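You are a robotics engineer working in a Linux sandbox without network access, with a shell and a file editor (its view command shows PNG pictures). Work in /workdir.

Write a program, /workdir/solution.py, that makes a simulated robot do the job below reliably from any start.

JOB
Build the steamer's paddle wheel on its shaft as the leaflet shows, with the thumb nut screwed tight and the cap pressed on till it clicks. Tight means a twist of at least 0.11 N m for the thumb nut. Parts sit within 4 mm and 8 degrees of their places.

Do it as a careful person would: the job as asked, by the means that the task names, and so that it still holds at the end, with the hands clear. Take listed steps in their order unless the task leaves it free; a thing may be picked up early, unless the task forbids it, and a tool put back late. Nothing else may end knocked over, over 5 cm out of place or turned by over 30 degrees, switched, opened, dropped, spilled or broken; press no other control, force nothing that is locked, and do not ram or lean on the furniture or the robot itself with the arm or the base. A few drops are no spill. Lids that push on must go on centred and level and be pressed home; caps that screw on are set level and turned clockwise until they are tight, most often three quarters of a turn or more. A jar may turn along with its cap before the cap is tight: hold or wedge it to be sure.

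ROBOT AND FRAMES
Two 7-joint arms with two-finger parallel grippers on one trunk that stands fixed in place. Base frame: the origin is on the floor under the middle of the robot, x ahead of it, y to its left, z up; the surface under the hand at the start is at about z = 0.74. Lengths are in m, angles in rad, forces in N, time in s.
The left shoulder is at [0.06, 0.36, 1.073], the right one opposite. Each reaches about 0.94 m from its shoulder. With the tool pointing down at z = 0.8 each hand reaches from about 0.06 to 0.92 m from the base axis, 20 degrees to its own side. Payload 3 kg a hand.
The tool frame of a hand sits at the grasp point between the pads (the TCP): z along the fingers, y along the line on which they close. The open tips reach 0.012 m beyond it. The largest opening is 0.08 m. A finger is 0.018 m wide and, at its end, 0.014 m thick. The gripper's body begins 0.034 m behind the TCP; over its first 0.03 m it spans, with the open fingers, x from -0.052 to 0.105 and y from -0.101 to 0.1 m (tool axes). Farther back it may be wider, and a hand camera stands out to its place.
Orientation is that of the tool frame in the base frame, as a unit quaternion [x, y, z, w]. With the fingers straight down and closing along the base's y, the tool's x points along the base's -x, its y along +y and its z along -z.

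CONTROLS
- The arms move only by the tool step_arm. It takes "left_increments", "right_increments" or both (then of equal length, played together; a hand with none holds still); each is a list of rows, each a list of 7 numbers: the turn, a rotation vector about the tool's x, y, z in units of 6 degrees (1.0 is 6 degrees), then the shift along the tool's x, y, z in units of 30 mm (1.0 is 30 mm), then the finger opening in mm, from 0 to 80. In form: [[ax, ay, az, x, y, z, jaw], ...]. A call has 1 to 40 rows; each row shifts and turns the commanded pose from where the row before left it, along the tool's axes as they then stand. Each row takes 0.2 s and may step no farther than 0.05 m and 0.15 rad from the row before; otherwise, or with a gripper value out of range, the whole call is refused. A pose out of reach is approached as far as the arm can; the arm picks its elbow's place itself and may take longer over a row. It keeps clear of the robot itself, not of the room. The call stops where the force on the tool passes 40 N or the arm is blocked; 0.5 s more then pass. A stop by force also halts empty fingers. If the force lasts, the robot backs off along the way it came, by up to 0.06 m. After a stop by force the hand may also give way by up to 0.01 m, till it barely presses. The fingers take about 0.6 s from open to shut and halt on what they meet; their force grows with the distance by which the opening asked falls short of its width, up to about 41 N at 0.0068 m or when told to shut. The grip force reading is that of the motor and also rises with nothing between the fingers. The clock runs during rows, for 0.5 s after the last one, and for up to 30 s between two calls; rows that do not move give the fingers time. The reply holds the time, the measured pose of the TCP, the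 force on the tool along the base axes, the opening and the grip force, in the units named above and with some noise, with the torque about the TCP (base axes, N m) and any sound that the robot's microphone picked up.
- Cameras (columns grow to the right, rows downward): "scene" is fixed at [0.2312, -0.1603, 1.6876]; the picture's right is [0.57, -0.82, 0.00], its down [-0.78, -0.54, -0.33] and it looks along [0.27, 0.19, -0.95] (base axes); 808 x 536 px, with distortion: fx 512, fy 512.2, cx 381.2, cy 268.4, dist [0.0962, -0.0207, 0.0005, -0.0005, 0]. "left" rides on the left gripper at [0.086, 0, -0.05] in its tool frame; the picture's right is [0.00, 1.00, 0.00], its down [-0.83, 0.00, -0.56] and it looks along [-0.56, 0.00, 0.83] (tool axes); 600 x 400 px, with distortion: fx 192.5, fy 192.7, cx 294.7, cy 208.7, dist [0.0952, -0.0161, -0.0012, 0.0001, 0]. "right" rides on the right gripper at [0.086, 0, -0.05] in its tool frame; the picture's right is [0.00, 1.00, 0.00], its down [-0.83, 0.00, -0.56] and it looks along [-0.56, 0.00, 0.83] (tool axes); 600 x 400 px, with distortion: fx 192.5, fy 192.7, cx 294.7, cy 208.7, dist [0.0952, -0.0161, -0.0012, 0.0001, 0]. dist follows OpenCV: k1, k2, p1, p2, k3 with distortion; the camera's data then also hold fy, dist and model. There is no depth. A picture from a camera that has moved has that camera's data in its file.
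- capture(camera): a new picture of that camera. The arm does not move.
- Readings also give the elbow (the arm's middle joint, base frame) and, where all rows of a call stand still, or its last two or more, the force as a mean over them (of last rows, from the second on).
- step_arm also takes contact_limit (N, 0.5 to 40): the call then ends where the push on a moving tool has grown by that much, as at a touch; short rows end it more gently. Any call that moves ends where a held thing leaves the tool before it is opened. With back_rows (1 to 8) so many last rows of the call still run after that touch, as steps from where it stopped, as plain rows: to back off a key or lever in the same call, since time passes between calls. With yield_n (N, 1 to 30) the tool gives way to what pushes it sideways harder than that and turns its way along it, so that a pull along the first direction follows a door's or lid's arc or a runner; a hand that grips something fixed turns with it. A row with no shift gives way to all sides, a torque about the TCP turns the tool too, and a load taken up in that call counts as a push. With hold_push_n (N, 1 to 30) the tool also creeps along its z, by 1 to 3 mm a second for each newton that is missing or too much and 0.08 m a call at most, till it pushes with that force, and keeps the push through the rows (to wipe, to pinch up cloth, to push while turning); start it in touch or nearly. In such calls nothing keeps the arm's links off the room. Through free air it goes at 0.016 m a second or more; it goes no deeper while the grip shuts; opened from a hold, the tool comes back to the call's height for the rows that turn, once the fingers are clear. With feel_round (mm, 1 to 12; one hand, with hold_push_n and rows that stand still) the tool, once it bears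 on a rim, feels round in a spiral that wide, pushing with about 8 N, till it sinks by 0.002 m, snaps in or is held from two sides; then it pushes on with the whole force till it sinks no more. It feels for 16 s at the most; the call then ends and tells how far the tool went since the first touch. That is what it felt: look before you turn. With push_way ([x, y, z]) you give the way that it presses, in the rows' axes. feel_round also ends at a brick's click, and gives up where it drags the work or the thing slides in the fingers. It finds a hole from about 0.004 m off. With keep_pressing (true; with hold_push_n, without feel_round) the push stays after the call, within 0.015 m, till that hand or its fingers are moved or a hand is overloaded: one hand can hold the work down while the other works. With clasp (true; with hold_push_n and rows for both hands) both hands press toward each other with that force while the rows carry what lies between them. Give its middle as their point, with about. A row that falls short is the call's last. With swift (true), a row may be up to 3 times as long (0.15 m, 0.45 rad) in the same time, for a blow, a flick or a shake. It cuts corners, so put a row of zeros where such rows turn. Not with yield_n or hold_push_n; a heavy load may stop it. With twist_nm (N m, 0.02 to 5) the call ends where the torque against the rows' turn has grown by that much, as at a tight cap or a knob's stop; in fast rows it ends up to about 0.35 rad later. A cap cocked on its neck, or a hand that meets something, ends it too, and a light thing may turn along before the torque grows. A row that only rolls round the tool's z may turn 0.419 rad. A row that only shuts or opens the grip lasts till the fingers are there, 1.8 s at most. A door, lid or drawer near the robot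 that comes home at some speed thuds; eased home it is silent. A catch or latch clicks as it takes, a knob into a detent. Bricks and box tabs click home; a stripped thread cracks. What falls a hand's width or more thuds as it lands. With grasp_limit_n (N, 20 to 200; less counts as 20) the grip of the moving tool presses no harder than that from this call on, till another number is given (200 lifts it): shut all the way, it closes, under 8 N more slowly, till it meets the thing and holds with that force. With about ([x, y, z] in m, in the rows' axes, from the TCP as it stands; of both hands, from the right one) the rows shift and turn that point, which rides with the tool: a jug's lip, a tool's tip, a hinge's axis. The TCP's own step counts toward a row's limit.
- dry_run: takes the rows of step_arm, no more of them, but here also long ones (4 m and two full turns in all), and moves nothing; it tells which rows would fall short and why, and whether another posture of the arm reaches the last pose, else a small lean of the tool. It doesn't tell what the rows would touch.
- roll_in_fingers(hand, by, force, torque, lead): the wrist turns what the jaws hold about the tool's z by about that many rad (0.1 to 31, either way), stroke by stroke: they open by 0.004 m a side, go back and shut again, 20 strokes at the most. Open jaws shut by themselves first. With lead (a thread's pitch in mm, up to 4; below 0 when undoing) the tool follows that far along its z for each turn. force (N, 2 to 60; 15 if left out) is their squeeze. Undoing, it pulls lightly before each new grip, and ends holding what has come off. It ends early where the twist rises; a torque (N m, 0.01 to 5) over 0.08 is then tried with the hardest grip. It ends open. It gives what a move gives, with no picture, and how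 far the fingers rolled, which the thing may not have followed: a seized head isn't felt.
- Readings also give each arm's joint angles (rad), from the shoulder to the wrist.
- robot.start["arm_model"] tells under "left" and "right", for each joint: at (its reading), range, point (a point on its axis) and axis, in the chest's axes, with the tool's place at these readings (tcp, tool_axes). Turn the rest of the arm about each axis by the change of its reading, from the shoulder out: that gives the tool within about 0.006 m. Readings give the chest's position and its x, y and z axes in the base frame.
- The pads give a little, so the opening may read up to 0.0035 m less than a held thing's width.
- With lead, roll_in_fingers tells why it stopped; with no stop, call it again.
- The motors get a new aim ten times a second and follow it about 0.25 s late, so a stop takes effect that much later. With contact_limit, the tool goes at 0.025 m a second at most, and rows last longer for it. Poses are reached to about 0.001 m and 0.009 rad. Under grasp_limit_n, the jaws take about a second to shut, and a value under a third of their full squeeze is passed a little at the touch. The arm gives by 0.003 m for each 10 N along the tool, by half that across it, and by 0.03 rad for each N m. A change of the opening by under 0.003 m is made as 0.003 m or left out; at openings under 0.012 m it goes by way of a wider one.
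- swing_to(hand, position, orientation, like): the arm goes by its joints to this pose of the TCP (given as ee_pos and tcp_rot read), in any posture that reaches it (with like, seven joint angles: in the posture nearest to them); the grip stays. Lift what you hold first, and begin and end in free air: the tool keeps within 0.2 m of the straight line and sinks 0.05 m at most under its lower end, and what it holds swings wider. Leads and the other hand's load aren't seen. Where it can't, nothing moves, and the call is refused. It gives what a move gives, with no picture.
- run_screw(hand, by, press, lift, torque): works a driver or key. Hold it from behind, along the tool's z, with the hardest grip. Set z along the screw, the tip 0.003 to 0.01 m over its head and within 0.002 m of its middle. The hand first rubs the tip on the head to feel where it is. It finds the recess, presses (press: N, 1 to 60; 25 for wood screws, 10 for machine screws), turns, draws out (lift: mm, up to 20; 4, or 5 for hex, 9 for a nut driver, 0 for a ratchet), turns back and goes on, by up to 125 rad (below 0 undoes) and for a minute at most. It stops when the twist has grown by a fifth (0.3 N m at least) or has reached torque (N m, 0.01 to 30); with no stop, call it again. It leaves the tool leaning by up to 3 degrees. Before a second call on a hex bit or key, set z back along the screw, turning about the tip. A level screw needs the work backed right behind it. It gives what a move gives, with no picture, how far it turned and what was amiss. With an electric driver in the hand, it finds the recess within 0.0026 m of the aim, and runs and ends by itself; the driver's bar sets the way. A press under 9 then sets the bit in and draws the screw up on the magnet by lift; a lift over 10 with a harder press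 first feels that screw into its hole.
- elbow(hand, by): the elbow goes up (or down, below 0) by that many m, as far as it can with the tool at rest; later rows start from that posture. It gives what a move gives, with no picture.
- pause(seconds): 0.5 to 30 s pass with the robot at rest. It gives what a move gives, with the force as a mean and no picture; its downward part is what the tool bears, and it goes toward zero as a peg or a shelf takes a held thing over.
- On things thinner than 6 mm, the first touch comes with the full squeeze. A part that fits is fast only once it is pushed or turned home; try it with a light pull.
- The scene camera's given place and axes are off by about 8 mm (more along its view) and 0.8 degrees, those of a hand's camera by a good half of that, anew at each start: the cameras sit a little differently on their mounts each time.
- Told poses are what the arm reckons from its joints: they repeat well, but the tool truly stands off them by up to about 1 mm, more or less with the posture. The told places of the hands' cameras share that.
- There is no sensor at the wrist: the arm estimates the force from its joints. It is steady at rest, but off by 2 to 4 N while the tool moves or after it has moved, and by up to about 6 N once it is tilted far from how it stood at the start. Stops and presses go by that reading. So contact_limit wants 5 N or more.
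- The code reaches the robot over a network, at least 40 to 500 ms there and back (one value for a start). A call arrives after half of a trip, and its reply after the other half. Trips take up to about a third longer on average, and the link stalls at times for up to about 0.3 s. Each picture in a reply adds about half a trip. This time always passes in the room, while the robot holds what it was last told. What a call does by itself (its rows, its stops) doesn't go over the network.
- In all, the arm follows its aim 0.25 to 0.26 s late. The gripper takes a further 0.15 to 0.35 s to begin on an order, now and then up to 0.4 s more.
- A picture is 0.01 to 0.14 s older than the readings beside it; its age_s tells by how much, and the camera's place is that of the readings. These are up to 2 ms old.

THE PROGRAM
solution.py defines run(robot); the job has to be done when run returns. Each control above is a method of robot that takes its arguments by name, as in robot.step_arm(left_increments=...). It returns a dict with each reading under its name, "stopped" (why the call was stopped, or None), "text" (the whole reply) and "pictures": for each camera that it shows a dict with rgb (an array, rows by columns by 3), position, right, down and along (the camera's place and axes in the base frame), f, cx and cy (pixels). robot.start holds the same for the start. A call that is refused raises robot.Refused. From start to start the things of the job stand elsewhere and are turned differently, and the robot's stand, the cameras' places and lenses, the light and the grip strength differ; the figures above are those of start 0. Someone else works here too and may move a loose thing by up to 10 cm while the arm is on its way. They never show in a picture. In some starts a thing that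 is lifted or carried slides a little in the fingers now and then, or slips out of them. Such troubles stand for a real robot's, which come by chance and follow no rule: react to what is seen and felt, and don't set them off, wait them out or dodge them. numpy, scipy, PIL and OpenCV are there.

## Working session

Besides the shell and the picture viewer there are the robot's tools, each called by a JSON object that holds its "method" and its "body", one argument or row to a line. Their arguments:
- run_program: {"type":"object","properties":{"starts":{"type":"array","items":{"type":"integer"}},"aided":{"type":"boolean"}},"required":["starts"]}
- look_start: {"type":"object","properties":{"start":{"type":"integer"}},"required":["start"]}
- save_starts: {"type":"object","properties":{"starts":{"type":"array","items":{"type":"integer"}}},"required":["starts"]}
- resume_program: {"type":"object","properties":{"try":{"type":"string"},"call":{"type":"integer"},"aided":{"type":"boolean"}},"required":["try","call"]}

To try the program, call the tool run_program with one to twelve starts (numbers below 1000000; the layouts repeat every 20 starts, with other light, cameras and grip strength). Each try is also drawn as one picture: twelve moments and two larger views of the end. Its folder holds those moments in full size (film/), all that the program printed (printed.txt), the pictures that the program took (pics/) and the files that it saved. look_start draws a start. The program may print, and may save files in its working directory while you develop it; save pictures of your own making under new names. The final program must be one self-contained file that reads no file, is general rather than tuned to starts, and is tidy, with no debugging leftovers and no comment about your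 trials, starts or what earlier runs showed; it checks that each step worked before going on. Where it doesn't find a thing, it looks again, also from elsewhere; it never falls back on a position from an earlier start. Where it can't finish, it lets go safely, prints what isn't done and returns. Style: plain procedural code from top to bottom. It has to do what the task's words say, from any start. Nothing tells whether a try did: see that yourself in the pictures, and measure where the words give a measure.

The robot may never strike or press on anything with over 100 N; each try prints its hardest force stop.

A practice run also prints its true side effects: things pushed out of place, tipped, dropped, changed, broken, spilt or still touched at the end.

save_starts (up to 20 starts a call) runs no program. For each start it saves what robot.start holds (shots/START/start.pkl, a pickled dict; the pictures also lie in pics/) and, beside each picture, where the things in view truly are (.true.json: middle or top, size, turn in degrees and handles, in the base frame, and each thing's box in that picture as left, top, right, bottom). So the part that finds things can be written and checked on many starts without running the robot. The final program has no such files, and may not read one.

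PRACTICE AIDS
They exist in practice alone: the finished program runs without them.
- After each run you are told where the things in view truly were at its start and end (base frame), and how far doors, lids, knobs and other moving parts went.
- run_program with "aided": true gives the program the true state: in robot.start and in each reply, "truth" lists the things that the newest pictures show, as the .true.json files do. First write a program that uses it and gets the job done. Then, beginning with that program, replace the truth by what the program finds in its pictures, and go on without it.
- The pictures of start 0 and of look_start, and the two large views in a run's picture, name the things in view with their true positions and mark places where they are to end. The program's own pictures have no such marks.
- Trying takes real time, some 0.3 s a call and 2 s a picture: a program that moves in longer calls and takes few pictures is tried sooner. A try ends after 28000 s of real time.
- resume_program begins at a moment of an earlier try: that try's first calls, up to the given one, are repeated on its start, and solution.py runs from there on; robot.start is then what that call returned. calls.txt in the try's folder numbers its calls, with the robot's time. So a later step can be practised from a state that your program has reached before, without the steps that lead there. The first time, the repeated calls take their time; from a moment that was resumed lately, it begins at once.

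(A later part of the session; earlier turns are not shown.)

```bash
cd /workdir/w; cat p1_geom.py p2_fit.py
```

```text
from itertools import product

import cv2
import numpy as np
from scipy.spatial import cKDTree
from scipy.spatial.transform import Rotation

MM = 0.001
DEG = np.pi / 180


# ---------------------------------------------------------------- poses

def frame(p=(0, 0, 0), yaw=0.0):
    """An upright pose as a 4 x 4 matrix."""
    pose = np.eye(4)
    pose[:2, :2] = [[np.cos(yaw), -np.sin(yaw)], [np.sin(yaw), np.cos(yaw)]]
    pose[:3, 3] = p
    return pose


def twist(v):
    """The pose that shifts by v[:3] and turns by the rotation vector v[3:]."""
    pose = frame(v[:3])
    pose[:3, :3] = Rotation.from_rotvec(v[3:]).as_matrix()
    return pose


def untwist(pose):
    return np.r_[pose[:3, 3], Rotation.from_matrix(pose[:3, :3]).as_rotvec()]


def inv(pose):
    return np.linalg.inv(pose)


def apply(pose, points):
    return np.asarray(points) @ pose[:3, :3].T + pose[:3, 3]


def raised(pose, height):
    return frame((0, 0, height)) @ pose


def yaw_of(pose):
    return np.arctan2(pose[1, 0], pose[0, 0])


def tilt_of(pose):
    return np.arccos(np.clip(pose[2, 2], -1, 1))


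def wrap(angle, period=2 * np.pi):
    return (angle + period / 2) % period - period / 2


def unit(v):
    return v / np.maximum(np.linalg.norm(v, axis=-1, keepdims=True), 1e-12)


# ---------------------------------------------------------------- shapes of the parts (mm)

def loft(*levels, smooth=False):
    """A convex solid through counter-clockwise outlines, each at its height: its face planes and its edges."""
    rings = [np.c_[outline, np.full(len(outline), z)] * MM for outline, z in levels]
    sides = [unit(np.cross(np.roll(a, -1, 0) - a, b - a)) for a, b in zip(rings, rings[1:])]
    up = np.tile([0, 0, 1.0], (len(rings[0]), 1))
    faces = [-up] + sides + [up]
    planes = [np.c_[side, -(side * ring).sum(1)] for side, ring in zip(sides, rings)]
    edges = []
    for ring, below, above in zip(rings, faces, faces[1:]):
        edges += [(*edge, False) for edge in zip(ring, np.roll(ring, -1, 0), above, below)]
    for a, b, side in zip(rings, rings[1:], sides):
        edges += [(*edge, smooth) for edge in zip(a, b, np.roll(side, 1, 0), side)]
    return {"planes": np.vstack(planes + [[0, 0, 1, -rings[-1][0, 2]], [0, 0, -1, rings[0][0, 2]]]), "edges": edges}


def oblong(x0, x1, y0, y1, yaw=0.0):
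    return np.array([[x0, y0], [x1, y0], [x1, y1], [x0, y1]]) @ frame(yaw=yaw)[:2, :2].T


def circle(radius, count=32):
    angles = np.arange(count) * 2 * np.pi / count
    return radius * (1 + 3.3 / count ** 2) * np.c_[np.cos(angles), np.sin(angles)]


def box(x0, x1, y0, y1, z0, z1, yaw=0.0):
    return loft((oblong(x0, x1, y0, y1, yaw), z0), (oblong(x0, x1, y0, y1, yaw), z1))


def drum(radius, z0, z1, bevel=None):
    """A round solid; bevel gives the radius and height at which a chamfer on top of it ends."""
    levels = [(radius, z0), (radius, z1)] + [bevel] * bool(bevel)
    return loft(*[(circle(r), z) for r, z in levels], smooth=True)


def dome(*levels):
    """A round solid whose outline runs smoothly through these radii and heights, from a sharp foot."""
    solid = loft(*[(circle(r), z) for r, z in levels], smooth=True)
    return dict(solid, edges=[(p, q, n1, n2, q[2] > 0) for p, q, n1, n2, _ in solid["edges"]])


def mouth(outline, z):
    """The edges of a hole in a top face."""
    a = np.c_[outline, np.full(len(outline), z)] * MM
    up = np.array([0, 0, 1.0])
    return [(p, q, up, unit(np.cross(up, q - p)), False) for p, q in zip(a, np.roll(a, -1, 0))]


def shape(solids, holes=(), step=1.0):
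    """A union of convex solids, with points strung along the edges that are not buried in it."""
    rows = []
    for p, q, n1, n2, smooth in [e for s in solids for e in s["edges"]] + list(holes):
        count = max(1, round(np.linalg.norm(q - p) / (step * MM)))
        for t in (np.arange(count) + 0.5) / count:
            rows.append(np.r_[p + t * (q - p), unit(q - p), n1, n2, smooth, np.linalg.norm(q - p) / count])
    rows = np.array(rows)
    model = {"planes": np.vstack([s["planes"] for s in solids]),
             "first": np.cumsum([0] + [len(s["planes"]) for s in solids[:-1]])}
    keep = np.ones(len(rows), bool)
    if len(solids) > 1:
        p, n1, n2 = rows[:, :3], rows[:, 6:9], rows[:, 9:12]
        own = np.arange(len(rows)) < len(rows) - sum(
            max(1, round(np.linalg.norm(e[1] - e[0]) / (step * MM))) for e in holes)
        cos = (n1 * n2).sum(1, keepdims=True)
        for way in (unit(n1 + n2), unit(n1 - cos * n2) - 0.3 * n2, unit(n2 - cos * n1) - 0.3 * n1):
            depth = (p + 5e-5 * way) @ model["planes"][:, :3].T + model["planes"][:, 3]
            buried = (np.maximum.reduceat(depth, model["first"], 1) < 0).any(1)
            keep &= ~(buried & own & (rows[:, 12] == 0))
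    rows = rows[keep]
    model.update(point=rows[:, :3], along=rows[:, 3:6], n1=rows[:, 6:9], n2=rows[:, 9:12],
                 smooth=rows[:, 12] > 0, span=rows[:, 13], hole=np.zeros(len(rows), bool))
    if len(solids) > 1:
        model["hole"] = ~own[keep]
    return model


def joined(pieces):
    """One shape out of several, each at its pose."""
    models = []
    for kind, pose in pieces:
        model = dict(SHAPES[kind], point=apply(pose, SHAPES[kind]["point"]), planes=SHAPES[kind]["planes"] @ inv(pose))
        model.update({key: model[key] @ pose[:3, :3].T for key in ("along", "n1", "n2")})
        model["first"] = model["first"] + sum(len(m["planes"]) for m in models)
        models.append(model)
    return {key: np.concatenate([m[key] for m in models]) for key in models[0]}


def rim_shape():
    solids = [drum(12.5, 0, 18)]
    for yaw in np.arange(8) * np.pi / 4:
        solids += [box(30, 39.8, -6.4, 6.4, 0, 6, yaw), box(56.2, 67, -6.4, 6.4, 0, 6, yaw),
                   box(30, 67, 2.7, 6.4, 0, 6, yaw), box(30, 67, -6.4, -2.7, 0, 6, yaw),
                   box(11, 31, -2.95, 2.95, 0.6, 5.4, yaw),
                   box(57.15, 61.15, -22.5, 22.5, 0.6, 5.4, yaw + np.pi / 8),
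                   box(29.45, 33.35, -9, 9, 0.6, 5.4, yaw + np.pi / 8)]
    return shape(solids, mouth(SQUARE_HOLE, 18), 1.5)


def pad_shape():
    """A fingertip's black pad, without the edges that its rubber bumps and the finger break."""
    pad = box(-8.65, 8.65, 0, 9.35, -6.9, 8.4)
    pad["edges"] = [e for e in pad["edges"] if e[0][1] != e[1][1] or (e[0][1] > 0 and e[0][2] != e[1][2])]
    return shape([pad], step=0.5)


SQUARE, SQUARE_HOLE = oblong(-4.85, 4.85, -4.85, 4.85), oblong(-5.1, 5.1, -5.1, 5.1)
TAB, TAB_END = oblong(-8, 8, -2.5, 2.5), oblong(-6.75, 6.75, -1.25, 1.25)
SHAPES = {
    "stand": shape([drum(45, 0, 12.3, (43.3, 14)), drum(12, 14, 26), drum(3.75, 122, 156.2, (3, 157)),
                    loft((SQUARE, 26), (SQUARE, 119.7), (0.78 * SQUARE, 122))]),
    "rim": rim_shape(),
    "paddle": shape([box(-17, 17, -2.5, 2.5, 6, 66), loft((TAB_END, 0), (TAB, 2), (TAB, 70), (TAB_END, 72))]),
    "sleeve": shape([drum(11, 0, 48)], mouth(circle(7.35), 48)),
    "pulley": shape([drum(22.1, 1.8, 2), drum(17, 2, 11), drum(22.1, 11, 11.2, (18, 12))], mouth(SQUARE_HOLE, 12)),
    "collar": shape([drum(11, 0, 10)], mouth(circle(4.15), 10)),
    "nut": shape([drum(7, 0, 4.5), drum(13, 4.5, 13.2, (12.2, 14))], mouth(circle(4.15), 14)),
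    "cap": shape([dome((8, 0), (8, 12), (6.4, 14.5), (3.2, 16))]),
    "board": shape([box(-150, 150, -310, 310, -6, 0)], step=4),
    "peg": shape([drum(6, 0, 20)]),
    "rack": shape([box(-108, 108, -20, 20, 0, 8)], step=3),
    "pad": pad_shape(),
    "finger": shape([box(-9, 9, 0, 14, -8, 9), loft((oblong(-11, 11, 0, 27), -36), (oblong(-9, 9, 0, 16), 0))],
                    step=3),
    "palm": shape([box(-32, 32, -102, 102, -110, -34)], step=20),
}
RACK_PLACES = [frame((x, y, 2 * MM), np.pi / 2) for y in (-0.262, -0.19) for x in (-0.08, -0.02, 0.04, 0.1)]
FITTINGS = [("peg", frame((0.1, 0.11, 0))), ("rack", frame((0.01, -0.19, 0))), ("rack", frame((0.01, -0.262, 0)))]
FITTINGS += [("paddle", place) for place in RACK_PLACES]
SHAPES["kit"] = joined([("board", frame())] + FITTINGS)


# ---------------------------------------------------------------- cameras and the fitting of shapes

EYE = twist([0.086, 0, -0.05, 0, -0.5968, 0]) @ frame(yaw=np.pi / 2)
MOUNT = {}


def make_view(hand, picture, tool=None, gap=0.08):
    """A picture with its camera's told pose, its lens, and the pose of the tool that carries it."""
    told = frame(picture["position"])
    axes = np.array([picture["right"], picture["down"], picture["along"]], float).T
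    told[:3, :3] = Rotation.from_matrix(axes).as_matrix()
    rgb = np.asarray(picture["rgb"])
    lens = np.array([[picture["f"], 0, picture["cx"]], [0, picture["fy"], picture["cy"]], [0, 0, 1.0]])
    return {"hand": hand, "told": told, "lens": lens, "dist": np.array(picture["dist"], float), "rgb": rgb,
            "smooth": cv2.GaussianBlur(rgb.astype(np.float32), (0, 0), 0.5), "tool": tool, "gap": gap,
            "slack": np.eye(4), "bias": np.zeros(2)}


def camera_of(view):
    return view["told"] @ MOUNT.get(view["hand"], np.eye(4)) @ view["slack"]


def project(view, points):
    """Pixels of points that are given in the camera's frame."""
    k1, k2, p1, p2 = view["dist"][:4]
    depth = np.maximum(points[..., 2], 1e-4)
    x, y = points[..., 0] / depth, points[..., 1] / depth
    rr = x * x + y * y
    near = np.minimum(rr, 3.5)
    gain = 1 + k1 * near + k2 * near * near
    u = x * gain + 2 * p1 * x * y + p2 * (near + 2 * x * x)
    v = y * gain + 2 * p2 * x * y + p1 * (near + 2 * y * y)
    lens = view["lens"]
    return np.stack([lens[0, 0] * u + lens[0, 2], lens[1, 1] * v + lens[1, 2]], -1)


def pixels(view, points):
    return project(view, apply(inv(camera_of(view)), points))


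def sample(image, uv):
    flat = uv.reshape(-1, 2).astype(np.float32)
    count = len(flat)
    flat = np.vstack([flat, np.zeros((-count % 1024, 2), np.float32)]).reshape(-1, 1024, 2)
    values = cv2.remap(image, flat, None, cv2.INTER_CUBIC, borderMode=cv2.BORDER_REPLICATE)
    return values.reshape(flat.shape[0] * 1024, -1)[:count].reshape(uv.shape[:-1] + (-1,))


def hidden(model, pose, eye, points, margin=-1e-4):
    """Which points the shape, grown by the margin, hides from the eye."""
    eye, points = apply(inv(pose), eye), apply(inv(pose), points)
    low, high = model["point"].min(0), model["point"].max(0)
    aside = np.linalg.norm(np.cross(unit(points - eye), (low + high) / 2 - eye), axis=1)
    near = aside < np.linalg.norm(high - low) / 2 + 2 * max(margin, 0)
    normals, offsets = model["planes"][:, :3], model["planes"][:, 3] - margin
    at_point = (points[near] @ normals.T + offsets).astype(np.float32)
    at_eye = (normals @ eye + offsets).astype(np.float32)
    with np.errstate(divide="ignore", invalid="ignore"):
        cut = at_point / (at_point - at_eye)
    enter = np.maximum.reduceat(np.where(at_point > 0, np.where(at_eye > 0, 2, cut), 0), model["first"], 1)
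    leave = np.minimum.reduceat(np.where((at_eye > 0) & (at_point <= 0), cut, 1), model["first"], 1)
    near[near] = (enter < leave).any(1)
    return near


def hand_blocks(view):
    """The fingers and the body of the camera's own hand, as things that hide others."""
    if view["tool"] is None:
        return []
    half = view["gap"] / 2
    return [(SHAPES["finger"], view["tool"] @ frame(yaw=turn) @ frame((0, half, 0))) for turn in (0, np.pi)] + [
        (SHAPES["palm"], view["tool"])]


def item(kind, pose, free=(5, 5, 0, 0, 0, 0), hand=None):
    """A part at a pose, in the base frame or in a hand's; free tells how well that is known (mm and degrees)."""
    return loosen({"kind": kind, "pose": pose.copy(), "hand": hand, "fallen": False}, *free)


def loosen(thing, *free):
    thing["free"] = np.maximum(np.array(free, float), 1e-4) * np.repeat([MM, DEG], 3)
    return thing


def placed(thing, view):
    if not thing["hand"]:
        return thing["pose"]
    return camera_of(view) @ inv(EYE @ MOUNT.get(view["hand"], np.eye(4))) @ thing["pose"]


def visible_edges(view, things, blocks=(), margin=1.5 * MM, apart=2.0):
    """The edge points of the things that the view shows clear of other edges."""
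    camera = camera_of(view)
    eye, back = camera[:3, 3], inv(camera)
    height, width = view["rgb"].shape[:2]
    poses = [placed(t, view) for t in things]
    found = []
    for number, (thing, pose) in enumerate(zip(things, poses)):
        model = SHAPES[thing["kind"]]
        sight = unit(apply(inv(pose), eye) - model["point"])
        face1, face2 = (model["n1"] * sight).sum(1), (model["n2"] * sight).sum(1)
        outline = (face1 > 0) != (face2 > 0)
        shown = np.where(model["smooth"], outline, (face1 > 0) | (face2 > 0))
        index = np.flatnonzero(np.where(model["hole"], face1 > 0.15, shown))
        local = apply(back @ pose, model["point"][index])
        uv = project(view, local)
        inside = (local[:, 2] > 0.02) & (uv > 8).all(1) & (uv < [width - 9, height - 9]).all(1)
        index = index[inside]
        for other, other_pose in zip(things, poses):
            if len(index):
                index = index[~hidden(SHAPES[other["kind"]], other_pose, eye, apply(pose, model["point"][index]))]
        for block, block_pose in list(blocks) + hand_blocks(view) * (thing["kind"] != "pad"):
            if len(index):
                index = index[~hidden(block, block_pose, eye, apply(pose, model["point"][index]), margin)]
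        point = model["point"][index]
        uv = project(view, apply(back @ pose, point))
        run = project(view, apply(back @ pose, point + model["along"][index] * model["span"][index, None])) - uv
        found.append((np.full(len(index), number), point, uv, unit(run) @ [[0, 1], [-1, 0]],
                      np.linalg.norm(run, axis=1), (outline | model["hole"])[index], model["along"][index]))
    owner, point, uv, normal, length, outline, along = (np.concatenate(c) for c in zip(*found))
    keep = np.ones(len(uv), bool)
    if apart and len(uv):
        run = normal @ [[0, -1], [1, 0]] * length[:, None]
        for these, rivals in ((outline, outline), (~outline, slice(None))):
            tree = cKDTree(np.vstack([(uv + share * run)[rivals] for share in (-1 / 3, 0, 1 / 3)]))
            for offset in np.r_[np.arange(1.0, apart + 0.01, 0.5), -np.arange(1.0, apart + 0.01, 0.5)]:
                keep[these] &= tree.query((uv + offset * normal)[these])[0] > 0.5
    return {"owner": owner[keep], "point": point[keep], "uv": uv[keep], "normal": normal[keep],
            "length": np.minimum(length[keep], 2.5), "outline": outline[keep], "along": along[keep]}


def find_edges(view, edges, reach):
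    """For each edge point the picture's edge nearby: its pixel, its contrast and its side of brightness."""
    steps = np.arange(-reach - 1, reach + 1.01, 0.5)
    normal = edges["normal"]
    line = edges["uv"][:, None] + steps[:, None] * normal[:, None]
    along = normal @ [[0, -1], [1, 0]]
    colour = sum(sample(view["smooth"], line + s * along[:, None]) for s in (-0.8, 0, 0.8)) / 3
    change = colour[:, 2:] - colour[:, :-2]
    slope = np.linalg.norm(change, axis=2)
    peak = (slope[:, 1:-1] >= slope[:, :-2]) & (slope[:, 1:-1] > slope[:, 2:])
    liking = peak * slope[:, 1:-1] * np.exp(-(steps[2:-2] / reach) ** 2)
    rows, best = np.arange(len(slope)), liking.argmax(1) + 1
    before, top, after = slope[rows, best - 1], slope[rows, best], slope[rows, best + 1]
    offset = steps[best + 1] + 0.25 * np.clip((after - before) / np.maximum(2 * top - before - after, 1e-6), -1, 1)
    contrast = top * (liking.max(1) > 0)
    return edges["uv"] + offset[:, None] * normal, contrast, np.sign(change[rows, best].sum(1))


def fit(views, things, blocks=(), reaches=(4, 2.5, 1.5, 1.5), mount=None, slack=(0.1, 0.02)):
    """Moves the things till their edges lie on those in the pictures, by robust least squares.

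    With mount (mm, degrees) the cameras' seats are adjusted too; slack is each view's own error.
    Blur shifts edges toward their dark or bright side: each view has a bias for standing things and one for held ones.
    Each thing gets a "match", the share of its visible outline that the pictures bear out.
    """
    hands = sorted({v["hand"] for v in views})
    held = np.array([[bool(t["hand"])] for t in things])
    at_mount = 6 * len(things)
    at_view = at_mount + 6 * len(hands)
    scale = np.repeat([MM, DEG], 3)
    spread = np.concatenate(
        [t["free"] for t in things] + [np.repeat(mount or (1e-4, 1e-4), 3) * scale] * len(hands)
        + [np.r_[np.repeat(slack if len(views) > 1 else (1e-4, 1e-4), 3) * scale, 0.3, 0.5]] * len(views))
    moved = np.concatenate([np.zeros(at_view)] + [np.r_[untwist(v["slack"]), v["bias"]] for v in views])
    for reach in reaches:
        seen = [visible_edges(v, things, blocks, margin=(mount or (1.5,))[0] * MM) for v in views]
        pairs = [(n, v, e, *find_edges(v, e, reach)) for n, (v, e) in enumerate(zip(views, seen)) if len(e["uv"])]
        for _ in range(4):
            system, pull = np.diag(spread ** -2), -moved / spread ** 2
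            good, total = np.zeros(len(things)), np.zeros(len(things))
            for number, view, edges, target, contrast, side in pairs:
                back = inv(camera_of(view))
                to_camera = np.array([back @ placed(t, view) for t in things])[edges["owner"]]
                local = np.einsum("nij,nj->ni", to_camera[:, :3, :3], edges["point"]) + to_camera[:, :3, 3]
                uv, normal = project(view, local), edges["normal"]
                rate = np.stack([((project(view, local + d) - uv) * normal).sum(1) for d in np.eye(3) * 1e-6], 1) / 1e-6
                in_hand = held[edges["owner"]]
                sides = side[:, None] * np.c_[~in_hand, in_hand]
                miss = ((target - uv) * normal).sum(1) - sides @ view["bias"]
                weight = edges["length"] * np.clip((contrast - 2) / 8, 0, 1) / (1 + (miss / (0.25 * reach)) ** 2)
                slopes = np.zeros((len(uv), len(spread)))
                own = np.einsum("nij,ni->nj", to_camera[:, :3, :3], rate)
                columns = 6 * edges["owner"][:, None] + np.arange(6)
                slopes[np.arange(len(uv))[:, None], columns] = np.c_[own, np.cross(edges["point"], own)]
                by_camera = -np.c_[rate, np.cross(local, rate)]
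                first = at_mount + 6 * hands.index(view["hand"])
                slopes[:, first:first + 6] = by_camera
                slopes[:, at_view + 8 * number:at_view + 8 * number + 8] = np.c_[by_camera * ~in_hand, sides]
                system += slopes.T @ (slopes * weight[:, None])
                pull += slopes.T @ (weight * miss)
                outline = edges["length"] * edges["outline"]
                np.add.at(total, edges["owner"], outline)
                np.add.at(good, edges["owner"], outline * np.clip((contrast - 2) / 6, 0, 1) * (np.abs(miss) < 0.7))
            change = spread * np.linalg.solve(system * np.outer(spread, spread), pull * spread)
            moved += change
            for n, thing in enumerate(things):
                thing["pose"] = thing["pose"] @ twist(change[6 * n:6 * n + 6])
            for n, hand in enumerate(hands):
                MOUNT[hand] = MOUNT.get(hand, np.eye(4)) @ twist(change[at_mount + 6 * n:at_mount + 6 * n + 6])
            for n, view in enumerate(views):
                own = change[at_view + 8 * n:at_view + 8 * n + 8]
                view.update(slack=view["slack"] @ twist(own[:6]), bias=view["bias"] + own[6:])
    for n, thing in enumerate(things):
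        thing.update(match=good[n] / max(total[n], 1), seen=total[n])


def slopes(image):
    return [cv2.Sobel(image, -1, *way, scale=0.125) for way in ((1, 0), (0, 1))]


def slope_products(view):
    gx, gy = slopes(view["smooth"])
    return np.dstack([(gx * gx).sum(2), (gx * gy).sum(2), (gy * gy).sum(2)])


def edge_score(xx, xy, yy, nx, ny):
    """From -1 to 1, how well these products of slopes fit an edge with this normal."""
    across = np.sqrt(np.maximum(xx * nx * nx + 2 * xy * nx * ny + yy * ny * ny, 0))
    along = np.sqrt(np.maximum(xx + yy - across ** 2, 0))
    return (across - along) / (across + along + 8)


def lattice(x, y, z):
    return np.stack(np.meshgrid(x, y, z), -1).reshape(-1, 3)


def span(half, step):
    count = int(half / step + 0.5)
    return np.arange(-count, count + 1) * step


def search(views, thing, x=(0,), y=(0,), z=(0,), yaw=(0,), blocks=(), within=np.inf, level=False):
    """Tries a grid of shifts (mm) and turns (degrees) and leaves the thing where the pictures' edges agree most.

    Only the edges within so many mm of the thing's axis count, and with level only those that run across it.
    Returns the agreement at each turn and shift.
    """
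    shifts = lattice(x, y, z) * MM
    scores = np.zeros((len(yaw), len(shifts)))
    for view in views:
        products = cv2.GaussianBlur(slope_products(view), (0, 0), 0.8)
        for row, turn in enumerate(yaw):
            turned = dict(thing, pose=thing["pose"] @ frame(yaw=turn * DEG))
            edges = visible_edges(view, [turned], blocks, apart=0)
            pick = np.flatnonzero((np.linalg.norm(edges["point"][:, :2], axis=1) < within * MM)
                                  & (np.abs(edges["along"][:, 2]) < (0.5 if level else 2)))
            if len(pick) < 10:
                continue
            pick = pick[np.unique(np.linspace(0, len(pick) - 1, 350).astype(int))]
            points = apply(frame(yaw=turn * DEG), edges["point"][pick]) + shifts[:, None]
            uv = project(view, apply(inv(camera_of(view)) @ placed(thing, view), points))
            each = edge_score(*np.moveaxis(sample(products, uv), -1, 0), *edges["normal"][pick].T)
            scores[row] += np.average(each, 1, edges["length"][pick])
    row, column = np.unravel_index(scores.argmax(), scores.shape)
    thing["pose"] = thing["pose"] @ frame(shifts[column], yaw[row] * DEG)
    return scores / len(views)
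```

```bash
cd /workdir/w; cat p3_move.py p4_plan.py
```

```text
# ---------------------------------------------------------------- the arms

ARM = {}
BOARD_Z = 0.749
HANDS = ("left", "right")
SIDE = {"left": 1, "right": -1}


class Unfinished(Exception):
    """A step of the job cannot be done."""


class Setback(Exception):
    """Something is not as expected; the step can be tried again."""


def wake(robot):
    start = robot.start
    chest = frame(start["chest position"])
    ARM.update(robot=robot, reading=start)
    for hand in HANDS:
        model = start["arm_model"][hand]
        rest = frame(model["tcp"])
        rest[:3, :3] = Rotation.from_matrix(np.array(model["tool_axes"]).T).as_matrix()
        ARM[hand] = {"aim": tool_of(hand), "jaw": 80.0, "rest": chest @ rest, "at": np.array(model["at"]),
                     "range": np.array(model["range"]), "axis": unit(np.array(model["axis"])),
                     "point": apply(chest, model["point"]), "load": None, "ground": BOARD_Z}


def other_hand(hand):
    return HANDS[hand == "left"]


def tool_of(hand):
    pose = frame(ARM["reading"][hand + "_ee_pos"])
    pose[:3, :3] = Rotation.from_quat(ARM["reading"][hand + "_tcp_rot"]).as_matrix()
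    return pose


def gap_of(hand):
    return ARM["reading"][hand + "_finger_gap"]


def pointing(p, yaw, lean=0.0):
    """A tool pose, fingers down, facing along yaw with the camera behind; lean lowers the camera's side."""
    return frame(p, yaw) @ twist([0, 0, 0, 0, np.pi - lean, 0])


def forward(hand, angles):
    """The tool's pose at these joint angles, and its rates with each of them."""
    arm = ARM[hand]
    turns = Rotation.from_rotvec(arm["axis"] * (angles - arm["at"])[:, None]).as_matrix()
    pose, link, axes, points = np.eye(4), np.eye(4), [], []
    for turn, axis, point in zip(turns, arm["axis"], arm["point"]):
        axes.append(pose[:3, :3] @ axis)
        points.append(apply(pose, point))
        link[:3, :3], link[:3, 3] = turn, point - turn @ point
        pose = pose @ link
    pose = pose @ arm["rest"]
    return pose, np.vstack([np.cross(axes, pose[:3, 3] - points).T, np.array(axes).T])


def posture(hand, goal):
    """Joint angles that reach the goal with the elbow up and well within their ranges, or None."""
    arm = ARM[hand]
    low, high = arm["range"].T
    offset = goal[:3, 3] - arm["point"][0]
    angles = np.array([np.arctan2(offset[1], offset[0]) * arm["axis"][0, 2], 0.3, 0, 1.9, 0, 0.9, 0])
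    pose, rates = forward(hand, angles)
    roll = untwist(inv(pose) @ frame() @ np.block([[goal[:3, :3], pose[:3, 3:]], [np.zeros(3), 1]]))[5]
    angles[6] = roll * np.sign(rates[3:, 6] @ pose[:3, 2])
    moving = [0, 1, 3, 4, 5, 6]
    for _ in range(40):
        pose, rates = forward(hand, angles)
        miss = np.r_[goal[:3, 3] - pose[:3, 3], Rotation.from_matrix(goal[:3, :3] @ pose[:3, :3].T).as_rotvec()]
        if np.abs(miss).max() < 5e-4:
            middle = (low[6] + high[6]) / 2
            angles[6] = middle + wrap(angles[6] - middle)
            spare = np.where(np.arange(7) == 3, 0.05, 0.15)
            return angles if (angles > low + spare).all() and (angles < high - spare).all() and angles[3] > 0.75 else None
        rates = rates[:, moving]
        change = rates.T @ np.linalg.solve(rates @ rates.T + 1e-4 * np.eye(6), miss)
        angles[moving] += change / max(1, np.abs(change).max() / 0.4)
    return None


def strain(angles):
    """How awkward a posture is: stretched or folded, or with the wrist nearly straight or rolled far."""
    excess = [3 * (1.3 - angles[3]), 8 * (angles[3] - 2.75), 2 * (0.45 - angles[5])]
    return (np.maximum(excess, 0) ** 2).sum() + 0.3 * angles[4] ** 2 + 0.03 * (angles[6] + np.pi / 4) ** 2


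def call(control, hand, **options):
    """Runs one of the robot's own routines; the hand's aim is afterwards where it stands."""
    ARM["reading"] = reply = getattr(ARM["robot"], control)(hand=hand, **options)
    ARM[hand]["aim"] = tool_of(hand)
    return reply


def glide(hand, goal=None, jaw=None, pace=0.035, rest=0, **options):
    """Moves the tool along a straight line. Returns why it was stopped, or None."""
    arm = ARM[hand]
    start = arm["aim"]
    goal = start if goal is None else goal
    arm["jaw"] = arm["jaw"] if jaw is None else float(jaw)
    turn, shift = untwist(inv(start) @ goal)[3:], goal[:3, 3] - start[:3, 3]
    count = min(40 - rest, int(max(np.linalg.norm(shift) / pace, np.linalg.norm(turn) / 0.12)) + 1)
    rows = []
    for n in range(count):
        axes = start[:3, :3] @ Rotation.from_rotvec(turn * n / count).as_matrix()
        rows.append([*(turn / count / (6 * DEG)), *(axes.T @ shift / count / 0.03), arm["jaw"]])
    rows = [[float(x) for x in row] for row in rows] + [[0] * 6 + [arm["jaw"]]] * rest
    ARM["reading"] = reply = ARM["robot"].step_arm(**{hand + "_increments": rows}, **options)
    miss = untwist(inv(goal) @ tool_of(hand))
    lost = reply["stopped"] or "hold_push_n" in options or np.abs(miss / np.repeat([3 * MM, 2 * DEG], 3)).max() > 1
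    arm["aim"] = tool_of(hand) if lost else goal @ twist(miss * 0.5)
    return reply["stopped"]


def swing(hand, goal, halvings=2):
    """Goes through free air by the joints, into the elbow-up posture; a way that is refused is gone in halves."""
    angles = posture(hand, goal)
    if angles is None:
        raise Setback(f"the {hand} hand cannot reach {np.round(goal[:3, 3], 3)}")
    try:
        call("swing_to", hand, position=goal[:3, 3].tolist(), like=angles.tolist(),
             orientation=Rotation.from_matrix(goal[:3, :3]).as_quat().tolist())
    except ARM["robot"].Refused:
        note("refused", r1(ARM["reading"][hand + "_joint angles"], 1), r1(angles), halvings)  #DEV
        if not halvings:
            raise
        halfway = forward(hand, (ARM["reading"][hand + "_joint angles"] + angles) / 2)[0]
        swing(hand, raised(halfway, max(0, BOARD_Z + 0.3 - halfway[2, 3])), halvings - 1)
        swing(hand, goal, halvings - 1)


def look(hand):
    """A new picture from the hand's camera, placed by the same readings that the moves go by."""
    view = make_view(hand, ARM["robot"].capture(camera=hand)["pictures"][hand], gap=gap_of(hand))
    view["tool"] = view["told"] @ inv(EYE)
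    view["tool"][:3, 3] = tool_of(hand)[:3, 3]
    view["told"] = view["tool"] @ EYE
    return view


def viewpoint(target, distance, yaw, lean):
    """The tool pose from which the hand's camera has the target in the middle of its picture."""
    pose = pointing((0, 0, 0), yaw, lean)
    eye = pose @ EYE
    pose[:3, 3] = np.asarray(target) - distance * eye[:3, 2] - eye[:3, 3]
    return pose


# ---------------------------------------------------------------- room for the hand

FREE_Z = BOARD_Z + 0.18
WORLD = {}
BODY = [(-32, 32, -102, 102, -100, -34), (-52, 0, -30, 30, -100, -36), (30, 110, -26, 26, -85, -33),
        (-55, 55, -55, 55, -200, -100), (-95, 95, -95, 95, -300, -200)]
LEAFLET = np.array([(0.55 * h - 0.006, y, h) for h in np.arange(0, 0.27, 0.012) for y in span(0.26, 0.012)])


def hand_boxes(jaw):
    """The low and high corners of the boxes that hold the hand, in the tool's frame."""
    finger = [(-9, 9, jaw / 2, jaw / 2 + 15, -10, 12), (-11, 11, jaw / 2, jaw / 2 + 27, -36, -10)]
    boxes = np.array(BODY + finger + [(x0, x1, -y1, -y0, z0, z1) for x0, x1, y0, y1, z0, z1 in finger]) * MM
    return boxes[:, 0::2], boxes[:, 1::2]


def built(kind):
    """The seats on the stand that hold a part of this kind."""
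    return [seat for other, seat in WORLD["built"] if other == kind]


def others(*things):
    """The shape and pose of all else that is known to stand about."""
    return [(SHAPES[t["kind"]], t["pose"]) for t in WORLD["things"]
            if not t["hand"] and not any(t is thing for thing in things)]


def thinned(points):
    return points[np.unique(np.round(points / (4 * MM)), axis=0, return_index=True)[1]]


def obstacles(*but):
    """Points on and within everything that stands on the board, and on the leaflet behind it."""
    clouds = [apply(pose, model["point"] * (1, share, 1)) for model, pose in others(*but) for share in (1, 0.33)]
    return thinned(np.vstack(clouds + [apply(WORLD["leaflet"], LEAFLET)]))


def room(pose, jaw, points):
    """How far the hand at this pose is from the nearest of the points, and its body from the board."""
    low, high = hand_boxes(jaw)
    local = apply(inv(pose), points)
    local = local[(np.abs(local[:, :2]) < 0.15).all(1), None]
    gaps = np.linalg.norm(np.maximum(np.maximum(low - local, local - high), 0), axis=2)
    lowest = pose[2, 3] + np.minimum(low * pose[2, :3], high * pose[2, :3]).sum(1)
    return min(gaps.min(initial=0.04), lowest[:len(BODY)].min() - BOARD_Z)


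def cramp(pose, jaw, points):
    """How badly the hand lacks room at this pose."""
    clear = room(pose, jaw, points)
    return (max(0, 0.018 - clear) / 0.007) ** 2 if clear > 2.5 * MM else np.inf


def effort(hand, pose, jaw, points):
    """How bad a pose is to work at; infinite where it is out of reach or has no room."""
    tight = cramp(pose, jaw, points)
    angles = posture(hand, pose) if np.isfinite(tight) else None
    if angles is None or posture(hand, raised(pose, max(0.04, FREE_Z + 0.06 - pose[2, 3]))) is None:
        return np.inf
    return strain(angles) + tight


def hanging(hand, pose):
    """How far the hand and its load reach below the TCP."""
    load = ARM[hand]["load"]
    points = np.array([[0, 0, 0.015], [0.11, 0, -0.033]])
    if load:
        points = np.vstack([points, apply(load["pose"], SHAPES[load["kind"]]["point"])])
    return -(points @ pose[2, :3]).min()


def travel(hand, goal, jaw=None):
    """Goes up, across in the free air over the board, and down to the goal."""
    start, ends = ARM[hand]["aim"], []
    for extra in np.arange(0, 0.1, 0.015):
        ends = [raised(p, max(0, FREE_Z + extra + hanging(hand, p) - p[2, 3])) for p in (start, goal)]
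        first, last = (posture(hand, p) for p in ends)
        if first is None or last is None:
            break
        way = [forward(hand, first + t * (last - first))[0] for t in np.linspace(0.1, 0.9, 7)]
        leaflet = apply(WORLD["leaflet"], LEAFLET)
        if all(p[2, 3] - hanging(hand, p) > FREE_Z - 0.004 and room(p, 80, leaflet) > 0.005 for p in way):
            break
    if ends[0][2, 3] > start[2, 3] + 2 * MM:
        glide(hand, ends[0], pace=0.045)
    swing(hand, ends[1])
    if glide(hand, goal, jaw, contact_limit=12):
        raise Setback("the hand met something on its way down")


def take_turn(hand):
    """Parks the other hand out of this one's way."""
    ARM["busy"], other = hand, other_hand(hand)
    berth = pointing((0.36, 0.42 * SIDE[other], 1.05), 0)
    if np.linalg.norm(tool_of(other)[:3, 3] - berth[:3, 3]) > 0.02:
        travel(other, berth)
```

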